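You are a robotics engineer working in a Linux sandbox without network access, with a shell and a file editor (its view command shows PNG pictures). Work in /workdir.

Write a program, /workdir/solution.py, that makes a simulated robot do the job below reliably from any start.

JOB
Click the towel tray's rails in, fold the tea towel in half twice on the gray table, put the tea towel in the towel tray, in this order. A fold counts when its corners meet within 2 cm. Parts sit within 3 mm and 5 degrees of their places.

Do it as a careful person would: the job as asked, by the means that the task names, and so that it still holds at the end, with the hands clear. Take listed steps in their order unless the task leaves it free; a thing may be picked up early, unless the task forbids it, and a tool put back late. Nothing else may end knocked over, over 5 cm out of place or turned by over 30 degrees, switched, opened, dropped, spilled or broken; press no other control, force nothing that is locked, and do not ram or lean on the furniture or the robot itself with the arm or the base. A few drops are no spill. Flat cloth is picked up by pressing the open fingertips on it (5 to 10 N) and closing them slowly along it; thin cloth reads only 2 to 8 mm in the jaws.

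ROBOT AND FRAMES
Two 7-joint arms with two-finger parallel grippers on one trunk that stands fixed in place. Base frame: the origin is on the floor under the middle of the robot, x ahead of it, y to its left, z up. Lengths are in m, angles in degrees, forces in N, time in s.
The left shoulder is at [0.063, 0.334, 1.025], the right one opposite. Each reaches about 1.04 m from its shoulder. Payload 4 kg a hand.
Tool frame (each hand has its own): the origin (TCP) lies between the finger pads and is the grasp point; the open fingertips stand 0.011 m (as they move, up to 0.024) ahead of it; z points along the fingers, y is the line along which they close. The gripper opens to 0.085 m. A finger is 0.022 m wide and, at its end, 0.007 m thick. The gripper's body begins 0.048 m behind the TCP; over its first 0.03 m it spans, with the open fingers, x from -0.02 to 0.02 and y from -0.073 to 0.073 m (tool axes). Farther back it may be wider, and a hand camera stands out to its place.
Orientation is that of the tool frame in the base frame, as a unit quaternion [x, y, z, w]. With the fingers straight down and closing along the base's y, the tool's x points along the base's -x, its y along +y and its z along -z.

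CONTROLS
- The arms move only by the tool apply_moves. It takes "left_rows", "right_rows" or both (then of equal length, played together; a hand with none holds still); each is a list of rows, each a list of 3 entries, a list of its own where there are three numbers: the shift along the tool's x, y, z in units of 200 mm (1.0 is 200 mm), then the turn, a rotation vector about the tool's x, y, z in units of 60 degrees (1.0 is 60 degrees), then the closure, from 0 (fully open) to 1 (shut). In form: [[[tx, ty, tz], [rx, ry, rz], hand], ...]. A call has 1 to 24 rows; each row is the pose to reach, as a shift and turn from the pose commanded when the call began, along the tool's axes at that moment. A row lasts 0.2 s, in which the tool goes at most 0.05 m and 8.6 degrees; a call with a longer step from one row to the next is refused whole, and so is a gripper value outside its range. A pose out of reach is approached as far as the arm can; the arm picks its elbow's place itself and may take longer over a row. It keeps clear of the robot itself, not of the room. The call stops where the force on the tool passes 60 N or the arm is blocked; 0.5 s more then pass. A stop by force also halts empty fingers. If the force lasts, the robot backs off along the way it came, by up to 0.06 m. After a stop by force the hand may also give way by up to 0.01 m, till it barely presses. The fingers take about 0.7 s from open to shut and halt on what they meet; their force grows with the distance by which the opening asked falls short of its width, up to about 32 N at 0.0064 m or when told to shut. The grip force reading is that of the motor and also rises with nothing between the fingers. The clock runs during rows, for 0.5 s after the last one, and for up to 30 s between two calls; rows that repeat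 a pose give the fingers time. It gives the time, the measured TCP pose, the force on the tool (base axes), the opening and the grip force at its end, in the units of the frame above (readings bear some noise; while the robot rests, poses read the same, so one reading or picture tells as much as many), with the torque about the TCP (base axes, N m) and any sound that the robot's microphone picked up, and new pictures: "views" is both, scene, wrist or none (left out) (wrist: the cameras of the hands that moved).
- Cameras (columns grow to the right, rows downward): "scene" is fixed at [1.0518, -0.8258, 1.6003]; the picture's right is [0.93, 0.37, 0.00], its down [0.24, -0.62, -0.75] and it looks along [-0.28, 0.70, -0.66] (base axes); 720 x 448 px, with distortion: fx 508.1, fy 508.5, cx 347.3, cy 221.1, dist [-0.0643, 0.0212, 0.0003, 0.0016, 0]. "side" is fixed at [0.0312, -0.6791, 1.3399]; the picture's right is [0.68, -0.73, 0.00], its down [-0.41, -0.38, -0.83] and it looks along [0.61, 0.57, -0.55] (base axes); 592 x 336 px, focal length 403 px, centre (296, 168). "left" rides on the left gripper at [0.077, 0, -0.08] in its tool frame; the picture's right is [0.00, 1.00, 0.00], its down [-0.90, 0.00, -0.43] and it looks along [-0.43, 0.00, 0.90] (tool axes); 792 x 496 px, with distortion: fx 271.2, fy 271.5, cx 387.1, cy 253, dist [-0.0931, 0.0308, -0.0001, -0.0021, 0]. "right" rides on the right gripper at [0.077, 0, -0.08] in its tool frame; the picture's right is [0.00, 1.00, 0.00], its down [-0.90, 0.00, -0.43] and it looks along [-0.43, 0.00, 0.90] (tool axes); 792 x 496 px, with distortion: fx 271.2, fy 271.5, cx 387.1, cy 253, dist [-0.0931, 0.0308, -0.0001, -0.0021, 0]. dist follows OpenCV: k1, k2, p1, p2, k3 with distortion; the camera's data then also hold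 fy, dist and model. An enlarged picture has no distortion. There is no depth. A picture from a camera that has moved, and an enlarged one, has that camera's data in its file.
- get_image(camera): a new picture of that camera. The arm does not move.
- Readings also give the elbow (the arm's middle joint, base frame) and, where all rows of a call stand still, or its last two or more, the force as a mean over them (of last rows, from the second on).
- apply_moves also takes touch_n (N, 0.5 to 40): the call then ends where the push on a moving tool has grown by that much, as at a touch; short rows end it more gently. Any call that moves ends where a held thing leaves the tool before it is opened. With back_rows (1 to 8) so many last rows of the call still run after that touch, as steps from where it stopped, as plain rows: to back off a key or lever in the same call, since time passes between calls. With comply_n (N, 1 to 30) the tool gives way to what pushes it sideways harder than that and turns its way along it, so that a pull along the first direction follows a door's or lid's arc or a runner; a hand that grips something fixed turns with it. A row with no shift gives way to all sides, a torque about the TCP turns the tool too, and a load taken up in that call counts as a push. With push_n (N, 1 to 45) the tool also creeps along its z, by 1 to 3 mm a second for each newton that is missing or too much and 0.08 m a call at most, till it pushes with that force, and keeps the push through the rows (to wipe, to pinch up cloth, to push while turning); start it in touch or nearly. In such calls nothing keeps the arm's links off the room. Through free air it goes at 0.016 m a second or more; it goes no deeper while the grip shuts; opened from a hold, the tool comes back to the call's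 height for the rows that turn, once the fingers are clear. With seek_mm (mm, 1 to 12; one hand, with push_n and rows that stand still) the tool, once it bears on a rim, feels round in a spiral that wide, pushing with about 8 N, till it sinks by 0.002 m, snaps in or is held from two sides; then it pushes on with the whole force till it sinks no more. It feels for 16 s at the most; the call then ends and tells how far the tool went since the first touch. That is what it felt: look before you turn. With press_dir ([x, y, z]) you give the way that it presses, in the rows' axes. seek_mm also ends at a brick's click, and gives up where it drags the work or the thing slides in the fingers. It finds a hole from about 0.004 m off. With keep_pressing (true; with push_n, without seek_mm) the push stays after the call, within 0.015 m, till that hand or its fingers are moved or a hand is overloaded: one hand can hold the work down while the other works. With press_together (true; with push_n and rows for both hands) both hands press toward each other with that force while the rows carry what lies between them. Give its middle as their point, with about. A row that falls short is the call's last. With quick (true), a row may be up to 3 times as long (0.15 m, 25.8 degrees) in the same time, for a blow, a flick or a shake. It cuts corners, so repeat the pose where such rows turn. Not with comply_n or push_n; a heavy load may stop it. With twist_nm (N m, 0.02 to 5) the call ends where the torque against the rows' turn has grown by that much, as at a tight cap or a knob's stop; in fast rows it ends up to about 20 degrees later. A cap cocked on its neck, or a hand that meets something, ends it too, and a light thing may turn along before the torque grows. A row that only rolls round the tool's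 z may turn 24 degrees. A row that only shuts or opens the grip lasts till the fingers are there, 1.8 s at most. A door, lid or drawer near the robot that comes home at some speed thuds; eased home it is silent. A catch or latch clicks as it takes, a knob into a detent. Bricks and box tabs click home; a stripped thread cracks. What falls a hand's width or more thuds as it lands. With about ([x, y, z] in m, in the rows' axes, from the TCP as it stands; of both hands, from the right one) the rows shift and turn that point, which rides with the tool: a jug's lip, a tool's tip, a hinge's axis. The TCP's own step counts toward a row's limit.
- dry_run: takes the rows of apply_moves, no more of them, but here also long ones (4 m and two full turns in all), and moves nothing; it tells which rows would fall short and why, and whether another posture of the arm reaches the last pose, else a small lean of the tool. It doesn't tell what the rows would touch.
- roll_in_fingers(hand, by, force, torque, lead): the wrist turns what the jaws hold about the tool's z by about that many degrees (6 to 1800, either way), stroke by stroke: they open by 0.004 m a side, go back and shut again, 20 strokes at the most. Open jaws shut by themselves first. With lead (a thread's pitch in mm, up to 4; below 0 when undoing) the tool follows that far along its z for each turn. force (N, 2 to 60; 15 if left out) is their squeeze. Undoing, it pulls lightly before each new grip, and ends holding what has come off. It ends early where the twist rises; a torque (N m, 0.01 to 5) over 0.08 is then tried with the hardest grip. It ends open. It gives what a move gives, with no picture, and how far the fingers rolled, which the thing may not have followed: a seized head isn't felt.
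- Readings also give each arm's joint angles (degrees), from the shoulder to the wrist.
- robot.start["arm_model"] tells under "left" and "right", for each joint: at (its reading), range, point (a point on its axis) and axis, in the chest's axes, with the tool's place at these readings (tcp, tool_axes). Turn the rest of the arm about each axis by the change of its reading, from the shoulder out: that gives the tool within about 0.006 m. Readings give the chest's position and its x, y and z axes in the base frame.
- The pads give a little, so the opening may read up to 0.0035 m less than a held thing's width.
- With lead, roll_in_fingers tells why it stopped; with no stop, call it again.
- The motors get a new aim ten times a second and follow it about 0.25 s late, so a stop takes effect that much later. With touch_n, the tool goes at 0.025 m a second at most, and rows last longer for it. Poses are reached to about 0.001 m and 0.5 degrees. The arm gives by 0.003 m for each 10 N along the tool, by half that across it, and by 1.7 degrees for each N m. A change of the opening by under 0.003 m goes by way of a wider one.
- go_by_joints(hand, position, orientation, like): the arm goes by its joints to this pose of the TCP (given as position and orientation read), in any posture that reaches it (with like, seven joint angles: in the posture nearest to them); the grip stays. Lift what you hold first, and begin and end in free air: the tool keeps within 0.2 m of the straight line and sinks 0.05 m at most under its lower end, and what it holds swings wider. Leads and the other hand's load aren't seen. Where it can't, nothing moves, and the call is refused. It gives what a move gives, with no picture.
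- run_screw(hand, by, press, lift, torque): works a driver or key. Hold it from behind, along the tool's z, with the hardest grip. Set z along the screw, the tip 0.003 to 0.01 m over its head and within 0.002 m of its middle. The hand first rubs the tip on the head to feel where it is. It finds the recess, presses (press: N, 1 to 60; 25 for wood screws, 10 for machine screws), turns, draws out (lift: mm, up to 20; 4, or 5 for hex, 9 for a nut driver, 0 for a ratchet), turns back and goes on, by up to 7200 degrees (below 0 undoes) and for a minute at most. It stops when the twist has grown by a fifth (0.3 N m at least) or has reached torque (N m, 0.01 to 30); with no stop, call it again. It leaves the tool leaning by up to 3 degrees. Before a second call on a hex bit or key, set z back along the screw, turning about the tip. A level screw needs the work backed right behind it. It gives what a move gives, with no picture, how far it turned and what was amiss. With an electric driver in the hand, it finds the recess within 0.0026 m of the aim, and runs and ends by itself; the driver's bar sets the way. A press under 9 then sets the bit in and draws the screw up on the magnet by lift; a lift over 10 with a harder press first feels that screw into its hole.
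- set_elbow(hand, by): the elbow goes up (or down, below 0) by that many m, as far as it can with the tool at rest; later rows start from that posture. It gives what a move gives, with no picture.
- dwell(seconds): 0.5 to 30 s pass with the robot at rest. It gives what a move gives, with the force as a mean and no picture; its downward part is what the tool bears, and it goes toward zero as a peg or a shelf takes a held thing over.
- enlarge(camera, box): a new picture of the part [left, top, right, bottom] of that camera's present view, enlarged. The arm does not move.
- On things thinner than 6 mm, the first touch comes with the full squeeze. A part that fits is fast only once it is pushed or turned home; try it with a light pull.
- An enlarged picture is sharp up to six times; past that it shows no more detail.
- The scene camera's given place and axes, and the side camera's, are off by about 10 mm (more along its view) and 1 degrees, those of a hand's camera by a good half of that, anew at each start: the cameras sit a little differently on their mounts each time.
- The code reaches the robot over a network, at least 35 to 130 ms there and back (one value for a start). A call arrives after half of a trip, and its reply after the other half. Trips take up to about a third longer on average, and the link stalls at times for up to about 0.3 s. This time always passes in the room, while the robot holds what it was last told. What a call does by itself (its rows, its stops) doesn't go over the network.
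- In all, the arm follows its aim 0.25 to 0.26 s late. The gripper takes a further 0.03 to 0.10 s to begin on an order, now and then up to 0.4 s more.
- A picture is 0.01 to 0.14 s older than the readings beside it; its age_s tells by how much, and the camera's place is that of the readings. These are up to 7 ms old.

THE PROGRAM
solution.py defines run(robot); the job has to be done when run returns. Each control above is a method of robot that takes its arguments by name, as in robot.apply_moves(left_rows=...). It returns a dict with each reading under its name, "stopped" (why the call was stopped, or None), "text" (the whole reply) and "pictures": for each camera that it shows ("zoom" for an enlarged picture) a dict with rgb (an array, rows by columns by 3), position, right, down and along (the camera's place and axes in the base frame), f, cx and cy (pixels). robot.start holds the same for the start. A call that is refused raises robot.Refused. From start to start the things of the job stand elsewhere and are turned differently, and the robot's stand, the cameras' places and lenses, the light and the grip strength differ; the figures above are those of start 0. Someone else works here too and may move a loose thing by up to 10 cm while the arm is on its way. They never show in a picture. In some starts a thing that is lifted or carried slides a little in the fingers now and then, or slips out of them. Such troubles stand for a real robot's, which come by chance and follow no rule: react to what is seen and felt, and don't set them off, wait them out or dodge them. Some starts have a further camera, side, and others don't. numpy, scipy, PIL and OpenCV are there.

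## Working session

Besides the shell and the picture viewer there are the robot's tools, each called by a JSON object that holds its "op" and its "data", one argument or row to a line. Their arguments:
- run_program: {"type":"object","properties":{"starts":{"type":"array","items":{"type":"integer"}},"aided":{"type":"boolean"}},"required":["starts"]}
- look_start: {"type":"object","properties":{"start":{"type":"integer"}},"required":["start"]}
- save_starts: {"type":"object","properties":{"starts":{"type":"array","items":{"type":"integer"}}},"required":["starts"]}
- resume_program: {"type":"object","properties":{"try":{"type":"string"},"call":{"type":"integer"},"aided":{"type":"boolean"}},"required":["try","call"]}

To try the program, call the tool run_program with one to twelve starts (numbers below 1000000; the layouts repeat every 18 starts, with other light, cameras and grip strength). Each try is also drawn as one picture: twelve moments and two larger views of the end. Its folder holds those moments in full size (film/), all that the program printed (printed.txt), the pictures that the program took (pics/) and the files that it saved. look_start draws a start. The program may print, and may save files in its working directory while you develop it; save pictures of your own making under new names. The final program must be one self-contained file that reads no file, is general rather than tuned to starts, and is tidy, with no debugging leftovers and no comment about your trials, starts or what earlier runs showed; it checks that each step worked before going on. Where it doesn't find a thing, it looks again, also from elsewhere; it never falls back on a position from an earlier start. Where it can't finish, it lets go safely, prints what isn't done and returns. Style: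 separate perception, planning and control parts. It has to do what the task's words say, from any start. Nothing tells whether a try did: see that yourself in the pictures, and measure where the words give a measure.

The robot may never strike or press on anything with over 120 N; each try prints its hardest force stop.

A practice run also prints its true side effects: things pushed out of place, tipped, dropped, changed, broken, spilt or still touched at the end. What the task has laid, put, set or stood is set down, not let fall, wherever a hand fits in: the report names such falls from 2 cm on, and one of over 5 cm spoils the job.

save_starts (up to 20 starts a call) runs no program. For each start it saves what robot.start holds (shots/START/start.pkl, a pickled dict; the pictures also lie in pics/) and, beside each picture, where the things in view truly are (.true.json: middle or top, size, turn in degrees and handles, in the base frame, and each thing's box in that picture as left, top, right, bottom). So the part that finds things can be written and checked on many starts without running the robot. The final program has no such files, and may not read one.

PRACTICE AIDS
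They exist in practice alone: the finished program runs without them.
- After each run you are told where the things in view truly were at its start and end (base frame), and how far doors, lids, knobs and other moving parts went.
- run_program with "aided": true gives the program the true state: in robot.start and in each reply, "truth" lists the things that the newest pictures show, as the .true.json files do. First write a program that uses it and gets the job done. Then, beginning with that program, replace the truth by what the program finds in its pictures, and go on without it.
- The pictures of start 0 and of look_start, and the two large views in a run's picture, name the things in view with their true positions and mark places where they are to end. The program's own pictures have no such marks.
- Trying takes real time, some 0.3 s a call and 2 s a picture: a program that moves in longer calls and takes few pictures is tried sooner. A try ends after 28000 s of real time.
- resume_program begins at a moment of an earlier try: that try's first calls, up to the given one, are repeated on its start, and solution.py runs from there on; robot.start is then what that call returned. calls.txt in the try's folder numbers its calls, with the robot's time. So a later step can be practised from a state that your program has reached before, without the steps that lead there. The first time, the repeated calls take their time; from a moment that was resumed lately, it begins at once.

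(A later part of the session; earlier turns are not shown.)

```bash
cd /workdir && cat src/24_towel.py src/42_plan_towel.py src/74_towel.py src/90_run.py
```

```text
def closed(cells, radius):
    """The cells with all gaps narrower than twice the radius filled."""
    return ndimage.distance_transform_edt(ndimage.distance_transform_edt(~cells) < radius / MAP.cell) >= radius / MAP.cell


def green_cells(view, height):
    """The map cells that show the towel's green checks, and all that the view shows."""
    green, seen = view.sample(view.greenness, MAP.level(height))
    return ndimage.binary_opening((green > 0.55) & seen), seen


def towel_cells(view, height):
    """The map cells that the towel covers, its pale stripes included."""
    level = MAP.level(height)
    checks, seen = green_cells(view, height)
    if not checks.any():
        return checks
    away = ndimage.distance_transform_edt(~checks) * MAP.cell
    plain = seen & ~ndimage.binary_dilation(view.sample(view.light_wood | view.dark_wood, level)[0] > 0.5, iterations=2)
    red, green, blue = cv2.split(view.sample(cv2.GaussianBlur(view.colour, (0, 0), 0.7), level)[0])
    bare = (plain & (away > 1.3 * STRIPE) & (green > 0.5)).astype(float)

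    def excess(values):
        return values - ndimage.gaussian_filter(values * bare, 4) / (ndimage.gaussian_filter(bare, 4) + 1e-6)

    paleness = excess((2 * green - red - blue) / (green + 0.1)) / 0.12 + np.clip(excess(green) - 0.1, 0, 1) / 0.2
    cells = closed(checks | ndimage.binary_opening(plain & (away < 1.25 * STRIPE) & (paleness > 0.55)), STRIPE)
    return ndimage.binary_fill_holes(largest_patch(cells))


def polygon_area(points):
    x, y = np.moveaxis(np.asarray(points), -1, 0)
    return (x * np.roll(y, -1, -1) - y * np.roll(x, -1, -1)).sum(axis=-1) / 2


class Sheet:
    """The towel as seen from above. Its corners run anticlockwise: near left, near right, far right, far left."""

    def __init__(self, cells, checks):
        self.cells, self.checks = cells, checks
        self.area = cells.sum() * MAP.cell ** 2
        self.middle = MAP.xy[cells].mean(axis=0)
        self.depth = ndimage.distance_transform_edt(cells) * MAP.cell
        contours, _ = cv2.findContours(cells.astype(np.uint8), cv2.RETR_EXTERNAL, cv2.CHAIN_APPROX_NONE)
        outline = MAP.corner + MAP.cell * max(contours, key=len)[:, 0, ::-1]
        self.outline = outline if polygon_area(outline) > 0 else outline[::-1]
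        self.corners = np.array([self._sharpened(index) for index in self._widest_four()])
        self.facing(0)

    def facing(self, yaw):
        """Count the corners as seen when looking this way."""
        ahead, left = heading(yaw), heading(yaw + 90)
        self.corners = max((np.roll(self.corners, turn, 0) for turn in range(4)),
                           key=lambda c: (c[0] - c[1] + c[3] - c[2]) @ left + (c[2] - c[1] + c[3] - c[0]) @ ahead)
        return self

    def _widest_four(self):
        """The four points of the outline that span the most area."""
        hull = np.sort(cv2.convexHull((self.outline * 1000).astype(np.float32), returnPoints=False).ravel())
        fours = np.array(list(itertools.combinations(hull[::1 + len(hull) // 50], 4)))
        return fours[np.argmax(polygon_area(self.outline[fours]))]

    def _sharpened(self, index):
        """Where the edges on either side of a blunt corner meet, if they are straight."""
        lines = []
        for side in (-1, 1):
            edge = self.outline.take(index + side * np.arange(6, 30), axis=0, mode="wrap")
            normal = np.linalg.svd(edge - edge.mean(axis=0))[2][1]
            normal *= np.sign(normal @ (edge.mean(axis=0) - self.middle))
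            lines.append([*normal, normal @ edge.mean(axis=0) + MAP.cell / 2])
        meeting = np.linalg.lstsq(np.array(lines)[:, :2], np.array(lines)[:, 2], rcond=None)[0]
        return meeting if norm(meeting - self.outline[index]) < 0.012 else self.outline[index]

    @property
    def yaw(self):
        return angle_of(self.corners[2:].sum(axis=0) - self.corners[:2].sum(axis=0))

    def span(self, first, second):
        return norm(self.corners[first] - self.corners[second])

    def raggedness(self):
        """How far the outline strays from the straight sides between the corners."""
        sides = (self.corners * 1000).astype(np.float32)
        return max(abs(cv2.pointPolygonTest(sides, tuple(point * 1000), True)) for point in self.outline) / 1000

    def inside(self, point, depth):
        """The place nearest to a point that lies at least this far within the outline."""
        places = MAP.xy[self.depth >= min(depth, self.depth.max())]
        return places[np.argmin(norm(places - point))]

    def matches(self, view):
        """Whether a close view shows the checks where they were."""
        checks, seen = green_cells(view, 0.002)
        near = seen & (norm(MAP.xy - view.origin[:2]) < 0.12) & ndimage.maximum_filter(self.cells | checks, 9)
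        log('match',near.sum(),np.mean((checks == self.checks)[near]))
        return near.any() and np.mean((checks == self.checks)[near]) > 0.78


def find_towel(view, height=0.002):
    cells = towel_cells(view, height)
    return Sheet(cells, green_cells(view, height)[0]) if cells.sum() * MAP.cell ** 2 > 0.008 else None


def tip_length(opening):
    """How far the fingertips stand ahead of the TCP."""
    return TIP - 0.013 * (opening / FULL_OPENING) ** 2.3


def touching(xy, height, axes, opening=0.0):
    """The pose that has the lowest edge of the fingertips at this height over a place."""
    edge = -np.clip(8 * axes[2, 0], -1, 1) * FINGER_HALF_WIDTH
    return Pose(above(xy, height) - axes @ [edge, 0, tip_length(opening)], axes)


def on_lower_pad(shut, opening):
    """The pose of an opened hand whose lower fingertip is where it would be in this pose with the fingers shut."""
    return Pose(shut.point([0, opening / 2, TIP - tip_length(opening)]), shut.axes)


def overhead_pose(hand, xy, height):
    """A pose whose camera sees the table all round a place, with the fingers out of the way."""
    for shortfall in np.arange(0, 0.4, 0.01):
        pose = camera_over(xy - [shortfall, 0], height, hand_axes(0, 4 + np.degrees(shortfall / height)))
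        if within_reach(hand, pose, 0.015):
            break
    return pose


def rectangle(middle, size):
    """Corners of a rectangle with its first side along y, in the order of a sheet's."""
    return middle + np.array([[-1, 1], [-1, -1], [1, -1], [1, 1]]) * size[::-1] / 2


SIZES = (TOWEL, TOWEL * [1, 0.5], TOWEL[::-1] / 2)


def towel_place(folds, table, tray):
    """Where the towel is to lie after so many folds: by the front edge, between the arms and clear of the tray."""
    ahead, left = ((0.035 + TOWEL[1] / 2, 0.03), (0.128, 0.08), (0.16, 0.08))[folds]
    return np.array([table.front + ahead, max(left, tray.xy[1] + TRAY_HALF[1] + 0.055 + TOWEL[0] / 2)])


EDGES = ((0, 1), (3, 2), (1, 2), (0, 3))
DIAGONALS = ((0, 2), (1, 3))


def slack(sheet, goal):
    """By how much each edge and diagonal of the sheet is shorter than that of the goal."""
    return {pair: norm(goal[pair[0]] - goal[pair[1]]) - sheet.span(*pair) for pair in EDGES + DIAGONALS}


def lies_flat(sheet, size, tolerance):
    """Whether the sheet is a smooth rectangle of this size."""
    short = slack(sheet, rectangle(sheet.middle, size))
    return (max(abs(short[pair]) for pair in EDGES) < tolerance and sheet.raggedness() < tolerance + 0.003
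            and abs(short[DIAGONALS[0]] - short[DIAGONALS[1]]) < 2.5 * tolerance)


class Spreading:
    """Chooses the pairs of strokes, each (start, end), that smooth the towel out onto a goal."""

    def __init__(self, goal):
        self.goal = goal
        self.pulled, self.stretched, self.swept = [], set(), []

    def done(self, sheet):
        tolerance = np.interp(len(self.pulled), [12, 24], [0.008, 0.014])
        return lies_flat(sheet, TOWEL, tolerance) and norm(sheet.corners - self.goal).max() < 0.03

    def next_strokes(self, sheet):
        """The strokes for the two hands, and how far they go in a row. Pairs just pulled wait for the others."""
        short, off = slack(sheet, self.goal), norm(sheet.corners - self.goal)
        need = {pair: short[pair] * (1 if pair in EDGES else 0.4) + 0.15 * off[list(pair)].sum() + 0.003 for pair in short}
        shortest = max(EDGES, key=short.get)
        if shortest in self.stretched and short[shortest] > 0.014:
            return self._sweep(sheet, shortest), 0.035
        for age, pair in enumerate(reversed(self.pulled[-3:])):
            need[pair] = need.get(pair, 0) * 0.25 * (age + 1)
        return self._pull(sheet, max(short, key=need.get)), 0.012

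    def _pull(self, sheet, pair):
        """Draw two corners apart, a little beyond their goals."""
        goal, strokes = self.goal, []
        nearly_open = sheet.area > 0.85 * TOWEL.prod()
        self.pulled.append(pair)
        if nearly_open:
            self.stretched.add(pair)
        for corner, other in (pair, pair[::-1]):
            start = sheet.inside(sheet.corners[corner], 0.016 if sheet.area > 0.4 * TOWEL.prod() else 0.012)
            inward = unit(unit(goal[corner - 1] - goal[corner]) + unit(goal[corner - 3] - goal[corner]))
            end = goal[corner] + inward * norm(start - sheet.corners[corner]) + 0.004 * unit(goal[corner] - goal[other])
            strokes.append((start, end))
        return strokes

    def _sweep(self, sheet, shortest):
        """An edge that stays short has an end tucked under. Drawing the cloth briskly away from that end unrolls it."""
        sides = [pair for pair in EDGES if len({*pair, *shortest}) == 3]
        pair = min(sides, key=lambda pair: (self.swept.count(pair), -norm((sheet.corners - self.goal)[list(pair)]).max()))
        self.swept.append(pair)
        self.pulled += [None] * 3
        self.stretched.clear()
        first, second = sheet.corners[list(pair)]
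        inward = sheet.middle - (first + second) / 2
        starts = [corner + 0.05 * unit(other - corner) + 0.1 * unit(inward) for corner, other in ((first, second), (second, first))]
        return [(start, start + 0.8 * inward) for start in starts]


def stroke_attitudes(hand, stroke, table):
    """The attitudes, each as (cost, lean, axes), in which this hand can draw its fingertips along a stroke."""
    outward = angle_of(np.mean(stroke, axis=0) - SHOULDER[hand][:2])
    for turn, lean in itertools.product((0, -25, 25), range(4, 53, 6)):
        axes = hand_axes(outward + turn, lean)
        poses = [touching(xy, height, axes) for xy in stroke for height in (0, 0.08)]
        if all(usable(hand, pose, table, spare=0.008) for pose in poses):
            crowding = max(0, max(elbow_at(hand, pose, 30)[1] for pose in poses) + 0.06 - table.wall)
            yield lean + 0.2 * abs(turn) + 1000 * crowding, lean, axes


def share_strokes(strokes, table):
    """Give each hand one of two strokes, as (start, end, axes), so that the arms keep clear of each other."""
    plans = []
    for order in (strokes, strokes[::-1]):
        options = [list(stroke_attitudes(hand, stroke, table)) for hand, stroke in zip(HANDS, order)]
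        for (left_cost, left_lean, left), (right_cost, right_lean, right) in itertools.product(*options):
            plans.append((left_cost + right_cost + 2 * max(0, abs(left_lean - right_lean) - 12),
                          {"left": (*order[0], left), "right": (*order[1], right)}))
    for _, plan in sorted(plans, key=lambda entry: entry[0]):
        if all(clearance({hand: touching(start + share * (end - start), 0, axes)
                          for hand, (start, end, axes) in plan.items()}) > 0.03 for share in (0, 0.5, 1)):
            return plan
    return None


class Hanger:
    """Hands that hold the towel's top edge and move as one body."""

    def __init__(self, poses, middle, yaw):
        self.poses, self.middle, self.yaw = poses, middle, yaw

    def at(self, x, y, height, yaw, pitch):
        """The poses with the held edge here, and the fingers tipped forward by `pitch` or as far as reach demands."""
        for angle in np.arange(pitch, pitch + 60, 2):
            turn = turning(-angle * np.append(heading(yaw), 0)) @ turning((yaw - self.yaw) * UP)
            poses = {hand: Pose(above((x, y), height) + turn @ (pose.position - self.middle), turn @ pose.axes)
                     for hand, pose in self.poses.items()}
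            if all(within_reach(hand, pose, 0.012) for hand, pose in poses.items()):
                break
        return poses

    def through(self, stations):
        """Paths through stations (x, y, height, yaw, pitch), starting from the first."""
        stations = np.array(stations, float)
        steps = [self.at(*(start + share * (end - start))) for start, end in zip(stations, stations[1:])
                 for share in np.linspace(0, 1, 2 + int(norm((end - start)[:3]) / 0.06))[1:]]
        return {hand: [step[hand] for step in steps] for hand in self.poses}


def hanging_length(side, openings):
    """How far the halves of a side hang below a pleat that was gathered from these openings."""
    return side / 2 - sum(opening / 2 - 0.01 for opening in openings)


def way_up(hanger, station):
    """Stations that lift the towel straight off the table and take it to a station."""
    x, y, z = hanger.middle
    return [(x, y, z - TABLE_Z, hanger.yaw, 0), (x, y, station[2] + 0.015, hanger.yaw, 0), station]


def way_down(drop, place):
    """Stations that lay two hanging layers on the table, away from the robot, with their lower edges trailing."""
    x, y = place - [0.128, 0]
    return [(x, y, drop + 0.015, 90, 0), (x + 0.075, y, drop - 0.022, 90, 0), (x + drop + 0.05, y, 0.008, 90, 0)]


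def way_over_edge(drop, place, table):
    """The same for four layers. They splay as they hang; drawn up over the table's edge, they lie close again."""
    x, y = table.front, place[1]
    return [(x - 0.045, y, drop + 0.03, 90, 0), (x - 0.045, y, 0.05, 90, 0), (x + 0.025, y, 0.02, 90, 0),
            (place[0] - TOWEL[0] / 4 + drop, y, 0.016, 90, 0)]


def jaws_at_edge(y, table):
    """The right hand as a shelf at the table's front edge, and the stations that lead there.

    It comes in aslant, since straight on its wrist would meet the trunk.
    """
    x = table.front - 0.014
    hanger = Hanger({"right": Pose(above((x, y + 0.011), 0), hand_axes(90, 45)).backed(TIP)}, above((x, y), 0), 90)
    return hanger, [(x + 0.03, y, 0.12, 90, 15), (x - 0.02, y, 0.06, 90, 55), (x - 0.01, y, 0.01, 90, 97),
                    (x, y, -0.003, 90, 97)]


def way_off_edge(start, goal_y):
    """Stations that draw the folded towel off the table's edge and carry it along in front of the table."""
    x, y = start[:2]
    return [start, (x - 0.015, y, 0.04, 90, 65), (x - 0.03, y, 0.14, 90, 25), (x - 0.035, y, 0.25, 90, 0),
            (x - 0.035, goal_y, 0.25, 90, 0)]


def way_into_tray(tray, table):
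    """Stations that draw the folded towel up over the table's edge and the near rail into the tray."""
    edge = table.front - tray.xy[0]
    return [(*tray.at(along), height, 90 + tray.yaw, 0) for along, height in (
        (edge - 0.05, 0.25), (edge - 0.05, 0.11), (-0.13, 0.11), (-0.06, 0.07), (0.02, 0.03), (0.08, 0.024))]


class TowelHandling:
    """Looks at the towel, pinches it up, slides it and lays it down."""

    LAYER_GAP = 0.0012

    def __init__(self, bench):
        self.bench, self.arms = bench, bench.arms

    def look(self, xy, height, hand="left", level=0.002):
        """The towel as seen from above. The camera follows it if it is not at this place."""
        bench = self.bench
        for shift in (0.2, -0.4, 0.0):
            bench.travel({hand: overhead_pose(hand, xy, height), other_hand(hand): parking_pose(other_hand(hand))},
                         opening=FULL_OPENING, rest=3)
            sheet = find_towel(self.arms.look(hand), level)
            if sheet is not None and (norm(sheet.middle - xy) < 0.3 * height or not shift):
                log('sheet',FOLDS(),sheet.corners.round(3).tolist(),np.array([sheet.span(*p) for p in EDGES+DIAGONALS]).round(3),'rag %.3f'%sheet.raggedness())
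                return sheet
            xy = xy + [0, shift] if sheet is None else sheet.middle
        raise Trouble("the towel was not found")

    def check_hold(self, hands, layers=1):
        if min(self.arms.gap(hand) for hand in hands) < 0.5 * layers * self.LAYER_GAP:
            raise Trouble("the fingers have no hold of the towel")

    def propped(self, hand):
        """Whether a fold stands crosswise in the jaws. They then hold the outer layer only."""
        return self.arms.gap(hand) > 4.1 * self.LAYER_GAP

    def pinch(self, sheet, places, opening):
        """Gather a pleat at each hand's place, given as (xy, axes)."""
        self.bench.come_down(places, opening, 0.006)
        if not all(sheet.matches(self.arms.look(hand)) for hand in places):
            raise Trouble("the towel has moved")
        self._gather(places, opening)

    def _gather(self, hands, opening):
        widths = [*[opening] * 4, *np.linspace(opening, 0, 2 + int(opening / 0.006)), 0]
        self.arms.press_along({hand: [(self.arms.aim[hand].backed(tip_length(width) - tip_length(opening)), width)
                                      for width in widths] for hand in hands}, 6)

    def pinch_double(self, sheet, xy, axes):
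        """Gather a tall pleat of two layers with the left hand. Gives the openings that this took."""
        arms, openings = self.arms, [0.08]
        self.pinch(sheet, {"left": (xy, axes)}, openings[0])
        for opening in (0.045, 0.035):
            arms.move({"left": [touching(xy, 0.008, axes)]}, rest=1)
            if len(openings) > 1 and not self.propped("left"):
                break
            arms.play({"left": [*((touching(xy, 0.008, axes, width), width) for width in np.linspace(0.01, opening, 4)),
                                (touching(xy, 0.004, axes, opening), opening)]})
            self._gather(["left"], opening)
            openings.append(opening)
        arms.move({"left": [touching(xy, 0.025, axes)]}, step=0.008, rest=1)
        self.check_hold(["left"], 4)
        if self.propped("left"):
            raise Trouble("the fingers hold the upper layer only")
        return openings

    def lift(self, hanger, stations):
        self.arms.move(hanger.through(stations), step=0.022, rest=3)
        self.check_hold(hanger.poses)

    def lay(self, hanger, stations):
        arms = self.arms
        arms.move(hanger.through(stations), step=0.015)
        arms.grip(hanger.poses, 0.028, rows=4)
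        arms.withdraw({hand: arms.aim[hand].moved([0.015, 0, 0.06]) for hand in hanger.poses})

    def slide(self, hand, xy, shift, turn=0.0, level=0.0):
        """Press both fingertips on the folded towel, turn it about that place and shift it."""
        arms = self.arms
        self.bench.come_down({hand: (xy, hand_axes(-turn / 2))}, 0.08, level + 0.009)
        arms.press(hand, 6, rows=4)
        for step, angle in [((0, 0), turn / 2)] * (2 if turn else 0) + [(shift, 0)]:
            start = arms.aim[hand]
            end = Pose(start.position + np.append(step, 0), turning(angle * UP) @ start.axes)
            shares = np.linspace(0, 1, 2 + int(max(norm(step) / 0.006, abs(angle) / 7)))
            arms.press_along({hand: [(start.toward(end, share), 0.08) for share in shares]}, 6)
        arms.rise([hand])

    def take_at_edge(self, sheet):
        """Slide the towel's fold off the table into the right hand's waiting jaws. Gives the hanger and its station."""
        arms, bench, opening = self.arms, self.bench, 0.05
        fold = sheet.corners[:2].mean(axis=0)
        hanger, stations = jaws_at_edge(fold[1], bench.table)
        way = hanger.through(stations)["right"]
        bench.park(*HANDS)
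        bench.travel(hanger.at(*stations[0]), opening=opening)
        arms.place("right", *(on_lower_pad(pose, opening) for pose in way))
        closing = [(on_lower_pad(way[-1], width), width) for width in np.linspace(opening, 0, 8)]
        for push in (fold[0] - stations[-1][0] + 0.04, 0.008, 0.008):
            if not arms.opening["right"]:
                arms.play({"right": closing[::-1]})
            self.slide("left", fold + [0.14, 0], [-push, 0])
            arms.play({"right": closing})
            if not self.propped("right"):
                break
        bench.park("left")
        self.check_hold(["right"], 4)
        return hanger, stations[-1]

    def let_go(self):
        """Lay what the hands still hold on the table, and take them away."""
        arms, table = self.arms, self.bench.table
        holding = [hand for hand in HANDS if arms.opening[hand] == 0 and arms.gap(hand) > self.LAYER_GAP / 2]
        with suppress(Trouble):
            if holding:
                ahead = max(0, table.front + 0.12 - min(arms.aim[hand].position[0] for hand in holding))
                upright = {hand: Pose(arms.aim[hand].position + [0, 0, 0.1 if ahead else 0],
                                      hand_axes(angle_of(arms.aim[hand].axes[:, 0]))) for hand in holding}
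                arms.try_move({hand: [pose, pose.moved([ahead, 0, 0])] for hand, pose in upright.items()}, step=0.02)
                arms.try_move({hand: [arms.aim[hand].raised(min(0, TABLE_Z + 0.04 - arms.aim[hand].position[2]))]
                               for hand in holding}, step=0.02, touch_n=5)
        self.bench.clear_hands()


class TowelFolding:
    """Spreads the towel, folds it twice and lays it in the tray.

    A fold is made by lifting the towel along the fold's line, so that its halves hang together,
    and laying it down again. The corners are never gripped, so they stay flat.
    """

    ATTEMPTS = 6
    STROKES = 26

    def __init__(self, bench):
        self.bench, self.arms, self.hands = bench, bench.arms, TowelHandling(bench)
        self.folds = 0
        self.fold_heading = 0.0

    def run(self):
        for _ in range(self.ATTEMPTS):
            try:
                if self.folds == 0:
                    self._fold_lengthwise(self._spread())
                if self.folds == 1:
                    self._fold_across(self._straighten())
                self._put_in_tray(self._bring_to_edge())
                break
            except Trouble as trouble:
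                print(f"Towel: {trouble}; looking again.")
                self.hands.let_go()
        else:
            raise Trouble("the towel is not in the tray" if self.folds == 2 else "the towel is not folded twice")
        self._check_tray()

    def _place(self, folds):
        return towel_place(folds, self.bench.table, self.bench.tray)

    def _drag(self, strokes, step):
        plan = share_strokes(strokes, self.bench.table)
        if plan:
            self.bench.drag(plan, step)

    def _spread(self):
        spreading = Spreading(rectangle(self._place(0), TOWEL))
        for _ in range(self.STROKES):
            sheet = self.hands.look(self._place(0) + [0.01, 0], 0.43)
            if spreading.done(sheet):
                return sheet
            self._drag(*spreading.next_strokes(sheet))
            log('pull',spreading.pulled[-1] or ('sweep',spreading.swept[-1]))
        raise Trouble("the towel would not lie flat")

    def _fold_lengthwise(self, sheet):
        arms, hands, opening = self.arms, self.hands, 0.045
        left, right = sheet.corners[[0, 3]].mean(axis=0), sheet.corners[[1, 2]].mean(axis=0)
        line = unit(left - right)
        hands.pinch(sheet, {"left": (left - 0.014 * line, hand_axes(angle_of(-line))),
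                            "right": (right + 0.014 * line, hand_axes(angle_of(line)))}, opening)
        hands.check_hold(HANDS, 2)
        ease = 0.0015 * np.append(line, 0)
        hanger = Hanger({"left": arms.pose("left").moved(-ease), "right": arms.pose("right").moved(ease)},
                        above((left + right) / 2, 0.002), angle_of(line))
        laying = way_down(hanging_length(TOWEL[1], [opening]), self._place(1))
        hands.lift(hanger, way_up(hanger, laying[0]))
        self.folds = 1
        hands.lay(hanger, laying)

    def _straighten(self):
        """The towel folded once, drawn straight and into its place by its ends if need be."""
        place = self._place(1)
        for _ in range(3):
            sheet = self.hands.look(place + [0.02, 0], 0.33)
            if lies_flat(sheet, SIZES[1], 0.018) and norm(sheet.middle - place) < 0.04:
                return sheet
            ends = sheet.corners[[0, 3]].mean(axis=0), sheet.corners[[1, 2]].mean(axis=0)
            self._drag([(end + 0.03 * unit(sheet.middle - end), place + [0, side * (TOWEL[0] / 2 - 0.026)])
                        for end, side in zip(ends, (1, -1))], 0.012)
        self.folds = 0
        raise Trouble("the corners of the first fold do not meet")

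    def _fold_across(self, sheet):
        hands = self.hands
        yaw = angle_of(sheet.corners[0] - sheet.corners[1]) - 90
        middle = sheet.corners[:2].mean(axis=0) + 0.08 * heading(yaw)
        drop = hanging_length(TOWEL[0], hands.pinch_double(sheet, middle, hand_axes(yaw)))
        hanger = Hanger({"left": self.arms.pose("left")}, self.arms.pose("left").point([0, 0, TIP]), yaw)
        laying = way_over_edge(drop, self._place(2), self.bench.table)
        hands.lift(hanger, way_up(hanger, laying[0]))
        self.folds, self.fold_heading = 2, 0.0
        hands.lay(hanger, laying)

    def _bring_to_edge(self):
        """The towel folded twice, turned and shifted till its fold lies along the table's front edge."""
        goal = np.array([self.bench.table.front + 0.005 + SIZES[2][1] / 2, self._place(2)[1]])
        for _ in range(4):
            sheet = self.hands.look(self._place(2), 0.33).facing(self.fold_heading)
            if not lies_flat(sheet, SIZES[2], 0.022):
                self.folds = 0
                raise Trouble("the corners of the second fold do not meet")
            turn = wrap(180 - sheet.yaw + 90) - 90
            if abs(turn) < 4 and abs(sheet.middle[0] - goal[0]) < 0.012 and abs(sheet.middle[1] - goal[1]) < 0.03:
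                return sheet.facing(0)
            self.hands.slide("left", sheet.middle, goal - sheet.middle, turn)
            self.fold_heading = 180.0
        raise Trouble("the towel would not slide to the table's edge")

    def _put_in_tray(self, sheet):
        bench, hands = self.bench, self.hands
        hanger, station = hands.take_at_edge(sheet)
        lifting = way_off_edge(station, bench.tray.xy[1])
        hands.lift(hanger, lifting)
        bench.locate_tray_from_left()
        hands.lay(hanger, lifting[-1:] + way_into_tray(bench.tray, bench.table))

    def _check_tray(self):
        """The outline of the towel is too large or askew unless its corners meet."""
        self.bench.locate_tray()
        tray = self.bench.tray
        sheet = self.hands.look(tray.xy + [0.02, 0], 0.33, "right", TRAY_FLOOR + 0.004)
        if tray.distance(sheet.outline).max() > -SLOT_INSET:
            raise Trouble("the towel hangs over a rail")
        if not lies_flat(sheet, SIZES[2], 0.022):
            raise Trouble("the corners no longer meet")


def run(robot):
    bench = Bench(Arms(robot))
    left_to_do = "the rails are not all clicked in, and the towel is neither folded nor in the tray"
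    try:
        bench.prepare()
        TrayAssembly(bench).run()
        left_to_do = "the rails are in, but the towel does not lie folded twice in the tray"
        TowelFolding(bench).run()
        print("Done: the rails are clicked in and the towel lies in the tray, folded twice.")
    except Trouble as trouble:
        print(f"Not done: {left_to_do} ({trouble}).")
    bench.clear_hands()
```

```bash
cd /workdir && cat src/40_plan.py src/70_bench.py
```

```text
# ---------------------------------------------------------------------------------------------
# Planning
# ---------------------------------------------------------------------------------------------

HANDS = ("left", "right")
SHOULDER = {"left": np.array([0.06, 0.332, 1.025]), "right": np.array([0.06, -0.332, 1.025])}
WRIST_REACH = (0.27, 0.722)
UPPER_ARM, FOREARM, WRIST_TO_TCP = 0.42, 0.315, 0.31
TIP = 0.024
FINGER_HALF_WIDTH = 0.011
FULL_OPENING = 0.085
CAMERA_IN_TOOL = np.array([0.077, 0.0, -0.08])


@dataclass(frozen=True)
class Pose:
    position: np.ndarray
    axes: np.ndarray

    def moved(self, shift):
        return Pose(self.position + shift, self.axes)

    def raised(self, height):
        return self.moved(height * UP)

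    def turned(self, pivot, axis_yaw, angle):
        """The pose turned about a level axis through a point."""
        turn = turning(angle * np.append(heading(axis_yaw), 0))
        return Pose(pivot + turn @ (self.position - pivot), turn @ self.axes)

    def backed(self, distance):
        return self.moved(-distance * self.axes[:, 2])

    def point(self, local):
        return self.position + np.asarray(local) @ self.axes.T

    def turn_to(self, other):
        """The rotation vector, in this pose's axes, that leads to the other pose."""
        return Rotation.from_matrix(self.axes.T @ other.axes).as_rotvec(degrees=True)

    def toward(self, other, share):
        return Pose(self.position + share * (other.position - self.position),
                    self.axes @ turning(share * self.turn_to(other)))


def turning(rotation_vector):
    return Rotation.from_rotvec(rotation_vector, degrees=True).as_matrix()


def hand_axes(yaw, lean=0.0, toward=None):
    """Fingers down with the camera on the side `yaw`, then leaned so that they point to the side `toward`."""
    toward = yaw if toward is None else toward
    return turning(lean * np.append(heading(toward - 90), 0)) @ turning(yaw * UP) @ np.diag([1.0, -1.0, -1.0])


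def within_reach(hand, pose, spare=0.0):
    stretch = norm(pose.point([0, 0, -WRIST_TO_TCP]) - SHOULDER[hand])
    return WRIST_REACH[0] <= stretch <= WRIST_REACH[1] - spare


def camera_over(xy, height, axes):
    """The pose that holds the hand's camera at this height over a place."""
    return Pose(above(xy, height) - axes @ CAMERA_IN_TOOL, axes)


def hand_hull(pose, opening):
    """Points on the outside of the knuckles, the camera and the wrist."""
    knuckle = 0.062 + 0.13 * opening
    return pose.point([[x, side * y, z] for side in (-1, 1) for x, y, z in (
        (0.02, knuckle, -0.048), (-0.02, knuckle, -0.048), (0.1, 0.03, -0.075), (0.06, 0.03, -0.06),
        (-0.06, 0.03, -0.11), (0.08, 0.05, -0.16), (-0.05, 0.05, -0.16), (0.05, 0.06, -0.33), (-0.05, 0.06, -0.33))])


def elbow_circle(hand, pose):
    """The middle and radius of the circle on which the elbow can lie, and its upward and outward directions."""
    arm = pose.point([0, 0, -WRIST_TO_TCP]) - SHOULDER[hand]
    line, stretch = unit(arm), norm(arm)
    ahead = min((UPPER_ARM ** 2 - FOREARM ** 2 + stretch ** 2) / (2 * stretch), UPPER_ARM)
    upward = unit(UP - line[2] * line)
    outward = np.cross(upward, line) * np.sign(SHOULDER[hand][1])
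    return SHOULDER[hand] + ahead * line, np.sqrt(UPPER_ARM ** 2 - ahead ** 2), np.array([upward, outward])


def elbow_at(hand, pose, swing=0.0):
    middle, radius, directions = elbow_circle(hand, pose)
    return middle + radius * heading(swing) @ directions


def elbow_swing(hand, pose, elbow):
    """How far the elbow has swung from straight up: outward above zero, inward below."""
    middle, _, directions = elbow_circle(hand, pose)
    return angle_of(directions @ (elbow - middle))


def arm_spheres(hand, pose):
    """Centres and radii of spheres that hold the hand and the arm, with the elbow up."""
    parts = np.array([(0, 0, 0.005, 0.02), (0, 0.04, -0.05, 0.03), (0, -0.04, -0.05, 0.03), (0.075, 0, -0.08, 0.035),
                      (-0.01, 0, -0.11, 0.055), (0.015, 0, -0.17, 0.065), (0, 0, -0.24, 0.05), (0, 0, -0.31, 0.055)])
    wrist, elbow = pose.point([0, 0, -WRIST_TO_TCP]), elbow_at(hand, pose)
    links = np.vstack([np.linspace(wrist, elbow, 6), np.linspace(elbow, SHOULDER[hand], 6)])
    return np.vstack([pose.point(parts[:, :3]), links]), np.append(parts[:, 3], np.full(len(links), 0.06))


def clearance(poses):
    """The room between the two arms."""
    (left, left_radii), (right, right_radii) = (arm_spheres(hand, poses[hand]) for hand in HANDS)
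    return (norm(left[:, None] - right) - left_radii[:, None] - right_radii).min()


def usable(hand, pose, table, opening=0.0, spare=0.0):
    """Whether the arm reaches this pose without winding up its wrist or meeting the wall."""
    twist = wrap(angle_of(pose.axes[:, 1]) + 90 - angle_of(pose.position - SHOULDER[hand]))
    return within_reach(hand, pose, spare) and abs(twist) < 135 and hand_hull(pose, opening)[:, 1].max() < table.wall


def viewing_pose(hand, xy, height, table=None, yaw=0.0):
    """A pose whose camera looks down on a place, from as nearly above it as the arm and the wall allow."""
    outward = angle_of(xy - SHOULDER[hand][:2])
    for shortfall in np.arange(0, 0.4, 0.01):
        axes = turning(min(200 * shortfall, 15) * np.append(heading(outward - 90), 0)) @ hand_axes(yaw, 18)
        pose = camera_over(xy - shortfall * heading(outward), height, axes)
        if table is not None:
            pose = pose.moved([0, min(0, table.wall - 0.02 - hand_hull(pose, FULL_OPENING)[:, 1].max()), 0])
        if within_reach(hand, pose, 0.01):
            break
    return pose


def parking_pose(hand):
    return Pose(np.array([0.58, 0.33 if hand == "left" else -0.42, 1.04]), hand_axes(0, 25))


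@dataclass(frozen=True)
class RailGrip:
    """How a hand holds a rail: where along it, leaning along it, and rolled away from the wall at the pick."""
    hand: str
    yaw: float
    shift: float
    lean: float
    roll: float
    opening: float

    def pose(self, rail):
        height = 0.038 if stands(rail) else 0.025 + 0.004 * abs(np.sin(np.radians(self.lean)))
        return Pose(above(rail.at(self.shift), rail.foot + height), hand_axes(rail.yaw, self.lean))

    def pick_pose(self, rail):
        pose = self.pose(replace(rail, yaw=self.yaw))
        return pose.turned(above(rail.xy, rail.foot), self.yaw, self.roll).turned(rail.centre, rail.yaw - 90, rail.slope)

    def poses_at(self, place, table):
        """The usable poses that put the rail at this place, either way round, least twisted first."""
        yaws = sorted((wrap(place.yaw), wrap(place.yaw + 180)), key=lambda yaw: abs(yaw - wrap(self.yaw)))
        poses = [self.pose(replace(place, yaw=yaw)) for yaw in yaws]
        return [pose for pose in poses if usable(self.hand, pose, table, self.opening)
                and within_reach(self.hand, pose.raised(0.05))]


def rail_grips(hand, rail, neighbours, table, shifts=(0, -0.02, 0.02, -0.04, 0.04, -0.07, 0.07)):
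    """The ways for this hand to take a rail, plainest first."""
    grips = []
    for flip, shift, lean, roll, play in itertools.product(
            (0, 180), shifts, (0, 10, -10, 20, 30, 40), (0, 20, -20), (0.011, 0.007, 0.004)):
        if roll and (play < 0.01 or not stands(rail)):
            continue
        grip = RailGrip(hand, wrap(rail.yaw + flip), shift, lean, roll, 2 * (rail.half[1] + (0.014 if roll else play)))
        pose = grip.pick_pose(rail)
        fingers = pose.point([[x, side * (grip.opening / 2 + y), z] for x in (-0.012, 0.012) for side in (-1, 1)
                              for y in (0, 0.008) for z in (0, TIP)])
        room = min([other.distance(fingers).min() for other in neighbours if other.top > rail.foot + 0.005] + [0.006])
        if room > 0 and usable(hand, pose, table, grip.opening) and within_reach(hand, pose.raised(0.05)):
            cost = abs(lean) / 10 + 60 * abs(shift) + abs(roll) / 4 + abs(grip.yaw) / 150 - 150 * play - 600 * room
            grips.append((cost, grip))
    return [grip for _, grip in sorted(grips, key=lambda entry: entry[0])]


def resting_places(length, occupied, table, near):
    """Free places where a rail can stand within the right hand's plain reach, roomiest first."""
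    room = ndimage.distance_transform_edt(~occupied) * MAP.cell
    places = []
    for x, y, yaw in itertools.product(np.arange(0.05, 0.26, 0.015), np.arange(-0.26, 0.13, 0.02), range(-90, 90, 15)):
        place = rail_at([table.front + x, y], yaw, length)
        line = np.array([place.at(along) for along in np.linspace(-0.5, 0.5, 9) * length])
        free = min(room[MAP.index(line)].min(), room[MAP.index(place.xy)] - 0.015,
                   line[:, 0].min() - table.front + 0.005, 0.06)
        if free > 0.015 and within_reach("right", Pose(above(place.xy, 0.09), hand_axes(0)), 0.005):
            places.append((0.03 * norm(place.xy - near) - free, place))
    return [place for _, place in sorted(places, key=lambda entry: entry[0])]


def handover(grip, rail, heights, table):
    """How a rail that is held flat passes to the other hand, which then has it on edge.

    Both hands lean 45 degrees toward each other. Gives the rail's place, the taker's grip and both poses.
    """
    def height_under(xy):
        return heights[Box(xy, 0, np.array([rail.half[0] + 0.02, 0.12]), 0, 0).distance(MAP.xy) < 0].max()

    xy = min((np.array([table.front + x, y]) for x in (0.08, 0.12) for y in np.arange(-0.12, 0.13, 0.03)),
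             key=lambda xy: height_under(xy) + 0.1 * abs(xy[1]) - 0.1 * xy[0])
    level = height_under(xy) + 0.035
    knuckles = grip.shift - 0.07 * np.sin(np.radians(grip.lean))
    shift = min((shift for shift in np.arange(-0.08, 0.085, 0.005)
                 if min(abs(shift - grip.shift), abs(shift - knuckles)) > 0.052), key=lambda shift: abs(shift - 0.001))
    taker = RailGrip(other_hand(grip.hand), 0.0, shift, 0.0, 0.0, 0.045)
    flat = rail_at(xy, 0.0, rail.length, level - RAIL_THICKNESS / 2, standing=False)
    upright = rail_at(xy, 0.0, rail.length, level - RAIL_HEIGHT / 2)
    return upright, taker, {each.hand: each.pose(held).turned(held.centre, 0, -45 * np.sign(SHOULDER[each.hand][1]))
                            for each, held in ((grip, flat), (taker, upright))}


def edge_turned_up(grip):
    """The side of a rail, taken flat with this grip, that is on top after the handover."""
    return heading(grip.yaw - 90 * np.sign(SHOULDER[grip.hand][1]))


def roomier_side(rail, heights, table):
    """The direction across a standing rail in which it can best be laid flat."""
    def crowding(side):
        line = np.array([rail.at(along, 0.045 * side) for along in np.linspace(-1, 1, 15) * rail.half[0]])
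        return heights[MAP.index(line)].mean() + max(0, table.front + 0.05 - line[:, 0].mean())

    return min((-1, 1), key=crowding) * rail.axes[1]


def freeing_shift(rail, neighbours, table):
    """The shift that takes a hemmed-in rail farthest from its neighbours and the table's edges."""
    def room(shift):
        line = np.array([rail.at(along) for along in np.linspace(-1, 1, 15) * rail.half[0]]) + shift
        gaps = np.min([other.distance(line) for other in neighbours], axis=0)
        x, y = rail.xy + shift
        return (min(gaps[5:10].max(), x - table.front, table.back - 0.1 - x, table.left - 0.05 - y, y - table.right)
                + 3 * min(0, gaps.min() - rail.half[1]))

    return max((0.05 * heading(angle) for angle in range(0, 360, 20)), key=room)


def carrying_lift(start, goal, length, heights):
    """How far a rail must be lifted to pass over all that stands between two poses."""
    passed = np.zeros(heights.shape, bool)
    for share in np.linspace(0, 1, 40):
        pose = start.toward(goal, share)
        along = heading(angle_of(pose.axes[:, 1]) + 90)
        passed[MAP.index(pose.position[:2] + np.outer(np.linspace(-0.7, 0.7, 30) * length, along))] = True
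    return heights[ndimage.maximum_filter(passed, 15)].max() + 0.02


def drawn_in(hand, pose):
    """The pose, shifted toward the shoulder as far as is needed to reach it."""
    arm = pose.point([0, 0, -WRIST_TO_TCP]) - SHOULDER[hand]
    return pose.moved(-np.append(unit(arm[:2]), 0) * 1.05 * max(0, norm(arm) - WRIST_REACH[1]))


def swing(hand, start, goal):
    """Poses from start to goal that turn the wrist through its middle range and stay within reach."""
    yaws = [wrap(angle_of(pose.axes[:, 1]) + 90) for pose in (start, goal)]
    level = [Pose(pose.position, pose.axes @ turning(yaw * UP)) for pose, yaw in zip((start, goal), yaws)]
    poses = []
    for share in (0.25, 0.5, 0.75):
        pose = level[0].toward(level[1], share)
        poses.append(drawn_in(hand, Pose(pose.position, pose.axes @ turning(-np.interp(share, [0, 1], yaws) * UP))))
    return [start, *poses, goal]


def other_hand(hand):
    return HANDS[1 - HANDS.index(hand)]


def shift_into_reach(seat):
    """How the tray must slide for the right hand to come straight down on this seat."""
    for pull in np.arange(0, 0.25, 0.01):
        if within_reach("right", Pose(above(seat.xy - [pull, 0], 0.1), hand_axes(0)), 0.006 if pull else 0.001):
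            break
    return np.array([-pull, 0.0])


# ---------------------------------------------------------------------------------------------
# The job
# ---------------------------------------------------------------------------------------------

class Bench:
    """Takes the cameras round the table and keeps what they found."""

    FREE_HEIGHT = TABLE_Z + 0.11

    def __init__(self, arms):
        self.arms = arms
        self.table = None
        self.tray = None
        self.filled_seats = set()
        self.rails, self.strays = [], []
        self.missed = None
        self.cloth = np.zeros(MAP.xy.shape[:2], bool)

    def _routes(self, goals):
        """Paths over everything on the table, and the least room that they leave between the arms."""
        paths = {}
        for hand, goal in goals.items():
            start = self.arms.aim[hand]
            ends = [drawn_in(hand, pose.raised(max(0, self.FREE_HEIGHT - pose.position[2]))) for pose in (start, goal)]
            paths[hand] = [*swing(hand, *ends), goal]
        rooms = [clearance({**self.arms.aim, **dict(zip(paths, poses))}) for poses in zip(*paths.values())]
        return paths, min(rooms[1:]) - min(0.04, clearance(self.arms.aim), rooms[-1] if len(goals) > 1 else 1)

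    def mind_the_wall(self, hands):
        if "left" in hands and self.arms.elbow_swing("left") > 8:
            self.arms.raise_elbow("left")

    def travel(self, goals, opening=None, rest=0):
        """Take empty hands to their goals. An arm that would be in the way steps aside."""
        self.mind_the_wall(goals)
        paths, room = self._routes(goals)
        if room < -0.005:
            self.park(*(HANDS if len(goals) > 1 else [other_hand(*goals)]))
            paths, _ = self._routes(goals)
        self.arms.move(paths, step=0.045, opening=opening, rest=rest)

    def park(self, *hands):
        goals = {hand: parking_pose(hand) for hand in hands
                 if norm(self.arms.aim[hand].position - parking_pose(hand).position) > 0.02}
        if len(goals) == 1 and self._routes(goals)[1] < -0.005:
            goals = {hand: parking_pose(hand) for hand in HANDS}
        if goals:
            self.arms.move(self._routes(goals)[0], step=0.045)
        for hand, pose in goals.items():
            if self.arms.wound_up(hand):
                self.arms.unwind(hand, pose)

    def clear_hands(self):
        """Open the fingers a little and take both hands up and away, as far as that can be done."""
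        for hand in sorted(HANDS, key=lambda hand: -self.arms.aim[hand].position[2]):
            with suppress(Trouble):
                if self.arms.opening[hand] < 0.02:
                    self.arms.grip([hand], self.arms.gap(hand) + 0.024, rows=3)
                self.park(hand)

    def come_down(self, places, opening, height=0.007):
        """Bring the fingertips to just over their places, given as (xy, axes)."""
        poses = {hand: touching(xy, height, axes, opening) for hand, (xy, axes) in places.items()}
        self.travel({hand: pose.raised(0.055) for hand, pose in poses.items()}, opening=opening)
        self.mind_the_wall(places)
        self.arms.move({hand: [pose.raised(0.006), pose] for hand, pose in poses.items()}, step=0.013)

    def drag(self, strokes, step=0.01, opening=0.0, height=0.007):
        """Press the fingertips on what lies at the strokes' starts and draw it along the table."""
        arms = self.arms
        self.come_down({hand: (start, axes) for hand, (start, _, axes) in strokes.items()}, opening, height)
        rows = min(18, 1 + int(max(norm(end - start) for start, end, _ in strokes.values()) / step))
        shares = [*np.zeros(5), *np.linspace(0, 1, rows + 1)]
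        arms.press_along({hand: [(arms.aim[hand].moved(share * np.append(end - start, 0)), opening) for share in shares]
                          for hand, (start, end, _) in strokes.items()}, 5.5)
        arms.rise(strokes)

    def view_from(self, hand, pose):
        self.travel({hand: pose}, opening=FULL_OPENING, rest=3)
        return self.arms.look(hand)

    def prepare(self):
        """Find the tray, and learn from it how the hands' cameras sit."""
        for hand in HANDS:
            self.arms.unwind(hand, parking_pose(hand).moved([0, -0.08 if hand == "left" else 0, 0]))
        for _ in range(3):
            if self._calibrate():
                return
        raise Trouble("the tray could not be measured")

    def _calibrate(self):
        self.park("left")
        self.locate_tray(afresh=True)
        stations = {"right": [((-0.01, 0.14), 0), ((0, 0.12), 90), ((-0.02, 0), 0), ((0, -0.1), -90), ((-0.01, -0.14), 0)],
                    "left": [((-0.02, 0.3), 0), ((-0.02, 0.08), -80), ((-0.03, 0.1), 0)]}
        for hand, offsets in stations.items():
            views = [self.view_from(hand, viewing_pose(hand, self.tray.xy + offset, 0.265, yaw=yaw))
                     for offset, yaw in offsets]
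            error, tray, misfit = find_mount_error(views, self.tray, tray_known=hand == "left")
            if misfit > 0.0012 or norm(error[:3]) > 0.025:
                return False
            self.arms.mount_error[hand] = error
            if hand == "right":
                self.tray = tray
                self.park(hand)
        return True

    def locate_tray(self, afresh=False):
        """Measure the tray from above; look for it from elsewhere if it is not where it was."""
        for attempt in range(5):
            if attempt or afresh:
                sight = self.arms.look("scene") if attempt < 2 else \
                    self.view_from("right", viewing_pose("right", np.array([0.66, 0.2 * attempt - 0.85]), 0.42))
                self.tray = find_tray(sight) or self.tray
            if self.tray is not None:
                view = self.view_from("right", viewing_pose("right", self.tray.xy - [0.01, 0], 0.28))
                rough = find_tray(view)
                if rough is not None:
                    centred = norm(rough.xy - self.tray.xy) < 0.04
                    self.tray, quality = measure_tray(view, rough, len(self.filled_seats) == 4)
                    if centred and (quality > 0.6 or afresh):
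                        return view
        raise Trouble("the tray was not found")

    def locate_tray_from_left(self):
        """Measure the assembled tray while the right hand is full."""
        for offset in ([-0.02, 0.28], [0.02, 0.22]):
            view = self.view_from("left", viewing_pose("left", self.tray.xy + offset, 0.36))
            tray, quality = measure_tray(view, find_tray(view) or self.tray, railed=True)
            if quality > 0.6:
                self.tray = tray
                self.park("left")
                return
        raise Trouble("the tray was not found")

    def survey(self):
        """Look over the whole table for the rails and the towel."""
        self.park("left")
        views = [self.locate_tray()]
        views.append(self.view_from("right", viewing_pose("right", np.array([0.68, self.tray.xy[1] + 0.2]), 0.33)))
        self.park("right")
        views += [self.view_from("left", viewing_pose("left", np.array(xy), 0.33, self.table))
                  for xy in ((0.53, 0.06), (0.68, 0.0), (0.68, 0.2), (0.68, 0.37))]
        area = self.table.area if self.table else MAP.xy[..., 0] < 0.93
        standing = find_standing_rails(views, area & (self.tray.distance(MAP.xy) > 0), self.fitted)
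        self.rails = [rail for rail in standing if not (self.missed and alongside(rail, self.missed))]
        self.missed = None
        self.table = self.table or find_table(views, self.rails + [self.tray])
        self.strays = find_stray_rails(views, self.table.area, self.rails + self.fitted)
        del self.strays[max(0, 4 - len(self.rails + self.fitted)):]
        self.cloth = ndimage.binary_fill_holes(ndimage.binary_closing(
            MAP.carve(views, [ndimage.maximum_filter(view.greenness, 9) > 0.5 for view in views], [0.01]), iterations=4))

    def measure_strays(self):
        """Look at each fallen rail from both sides, to tell how high it lies."""
        measured = []
        for rough in self.strays:
            hand = "left" if rough.xy[1] > 0 else "right"
            self.park(other_hand(hand))
            views = [self.view_from(hand, viewing_pose(hand, rough.at(0, offset) - [0.03, 0], 0.28, self.table))
                     for offset in (-0.15, -0.05, 0.05, 0.15)]
            measured.append(measure_stray_rail(views, rough, self.rails_besides(rough)))
        self.strays = [rail for rail in measured if rail is not None]
        if not self.strays:
            raise Trouble("a fallen rail could not be measured")

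    @property
    def fitted(self):
        return [seats(self.tray)[index] for index in self.filled_seats]

    def rails_besides(self, rail):
        return [other for other in self.rails + self.strays + self.fitted if other is not rail]

    def forget(self, rail):
        self.rails, self.strays = ([other for other in rails if other is not rail] for rails in (self.rails, self.strays))

    def heights(self):
        """How high things stand on the map."""
        heights = np.where(self.cloth, 0.06, 0.0)
        for box in tray_solid(self.tray) + self.rails_besides(None):
            heights = np.maximum(heights, box.top * (box.distance(MAP.xy) < 0))
        return heights
```

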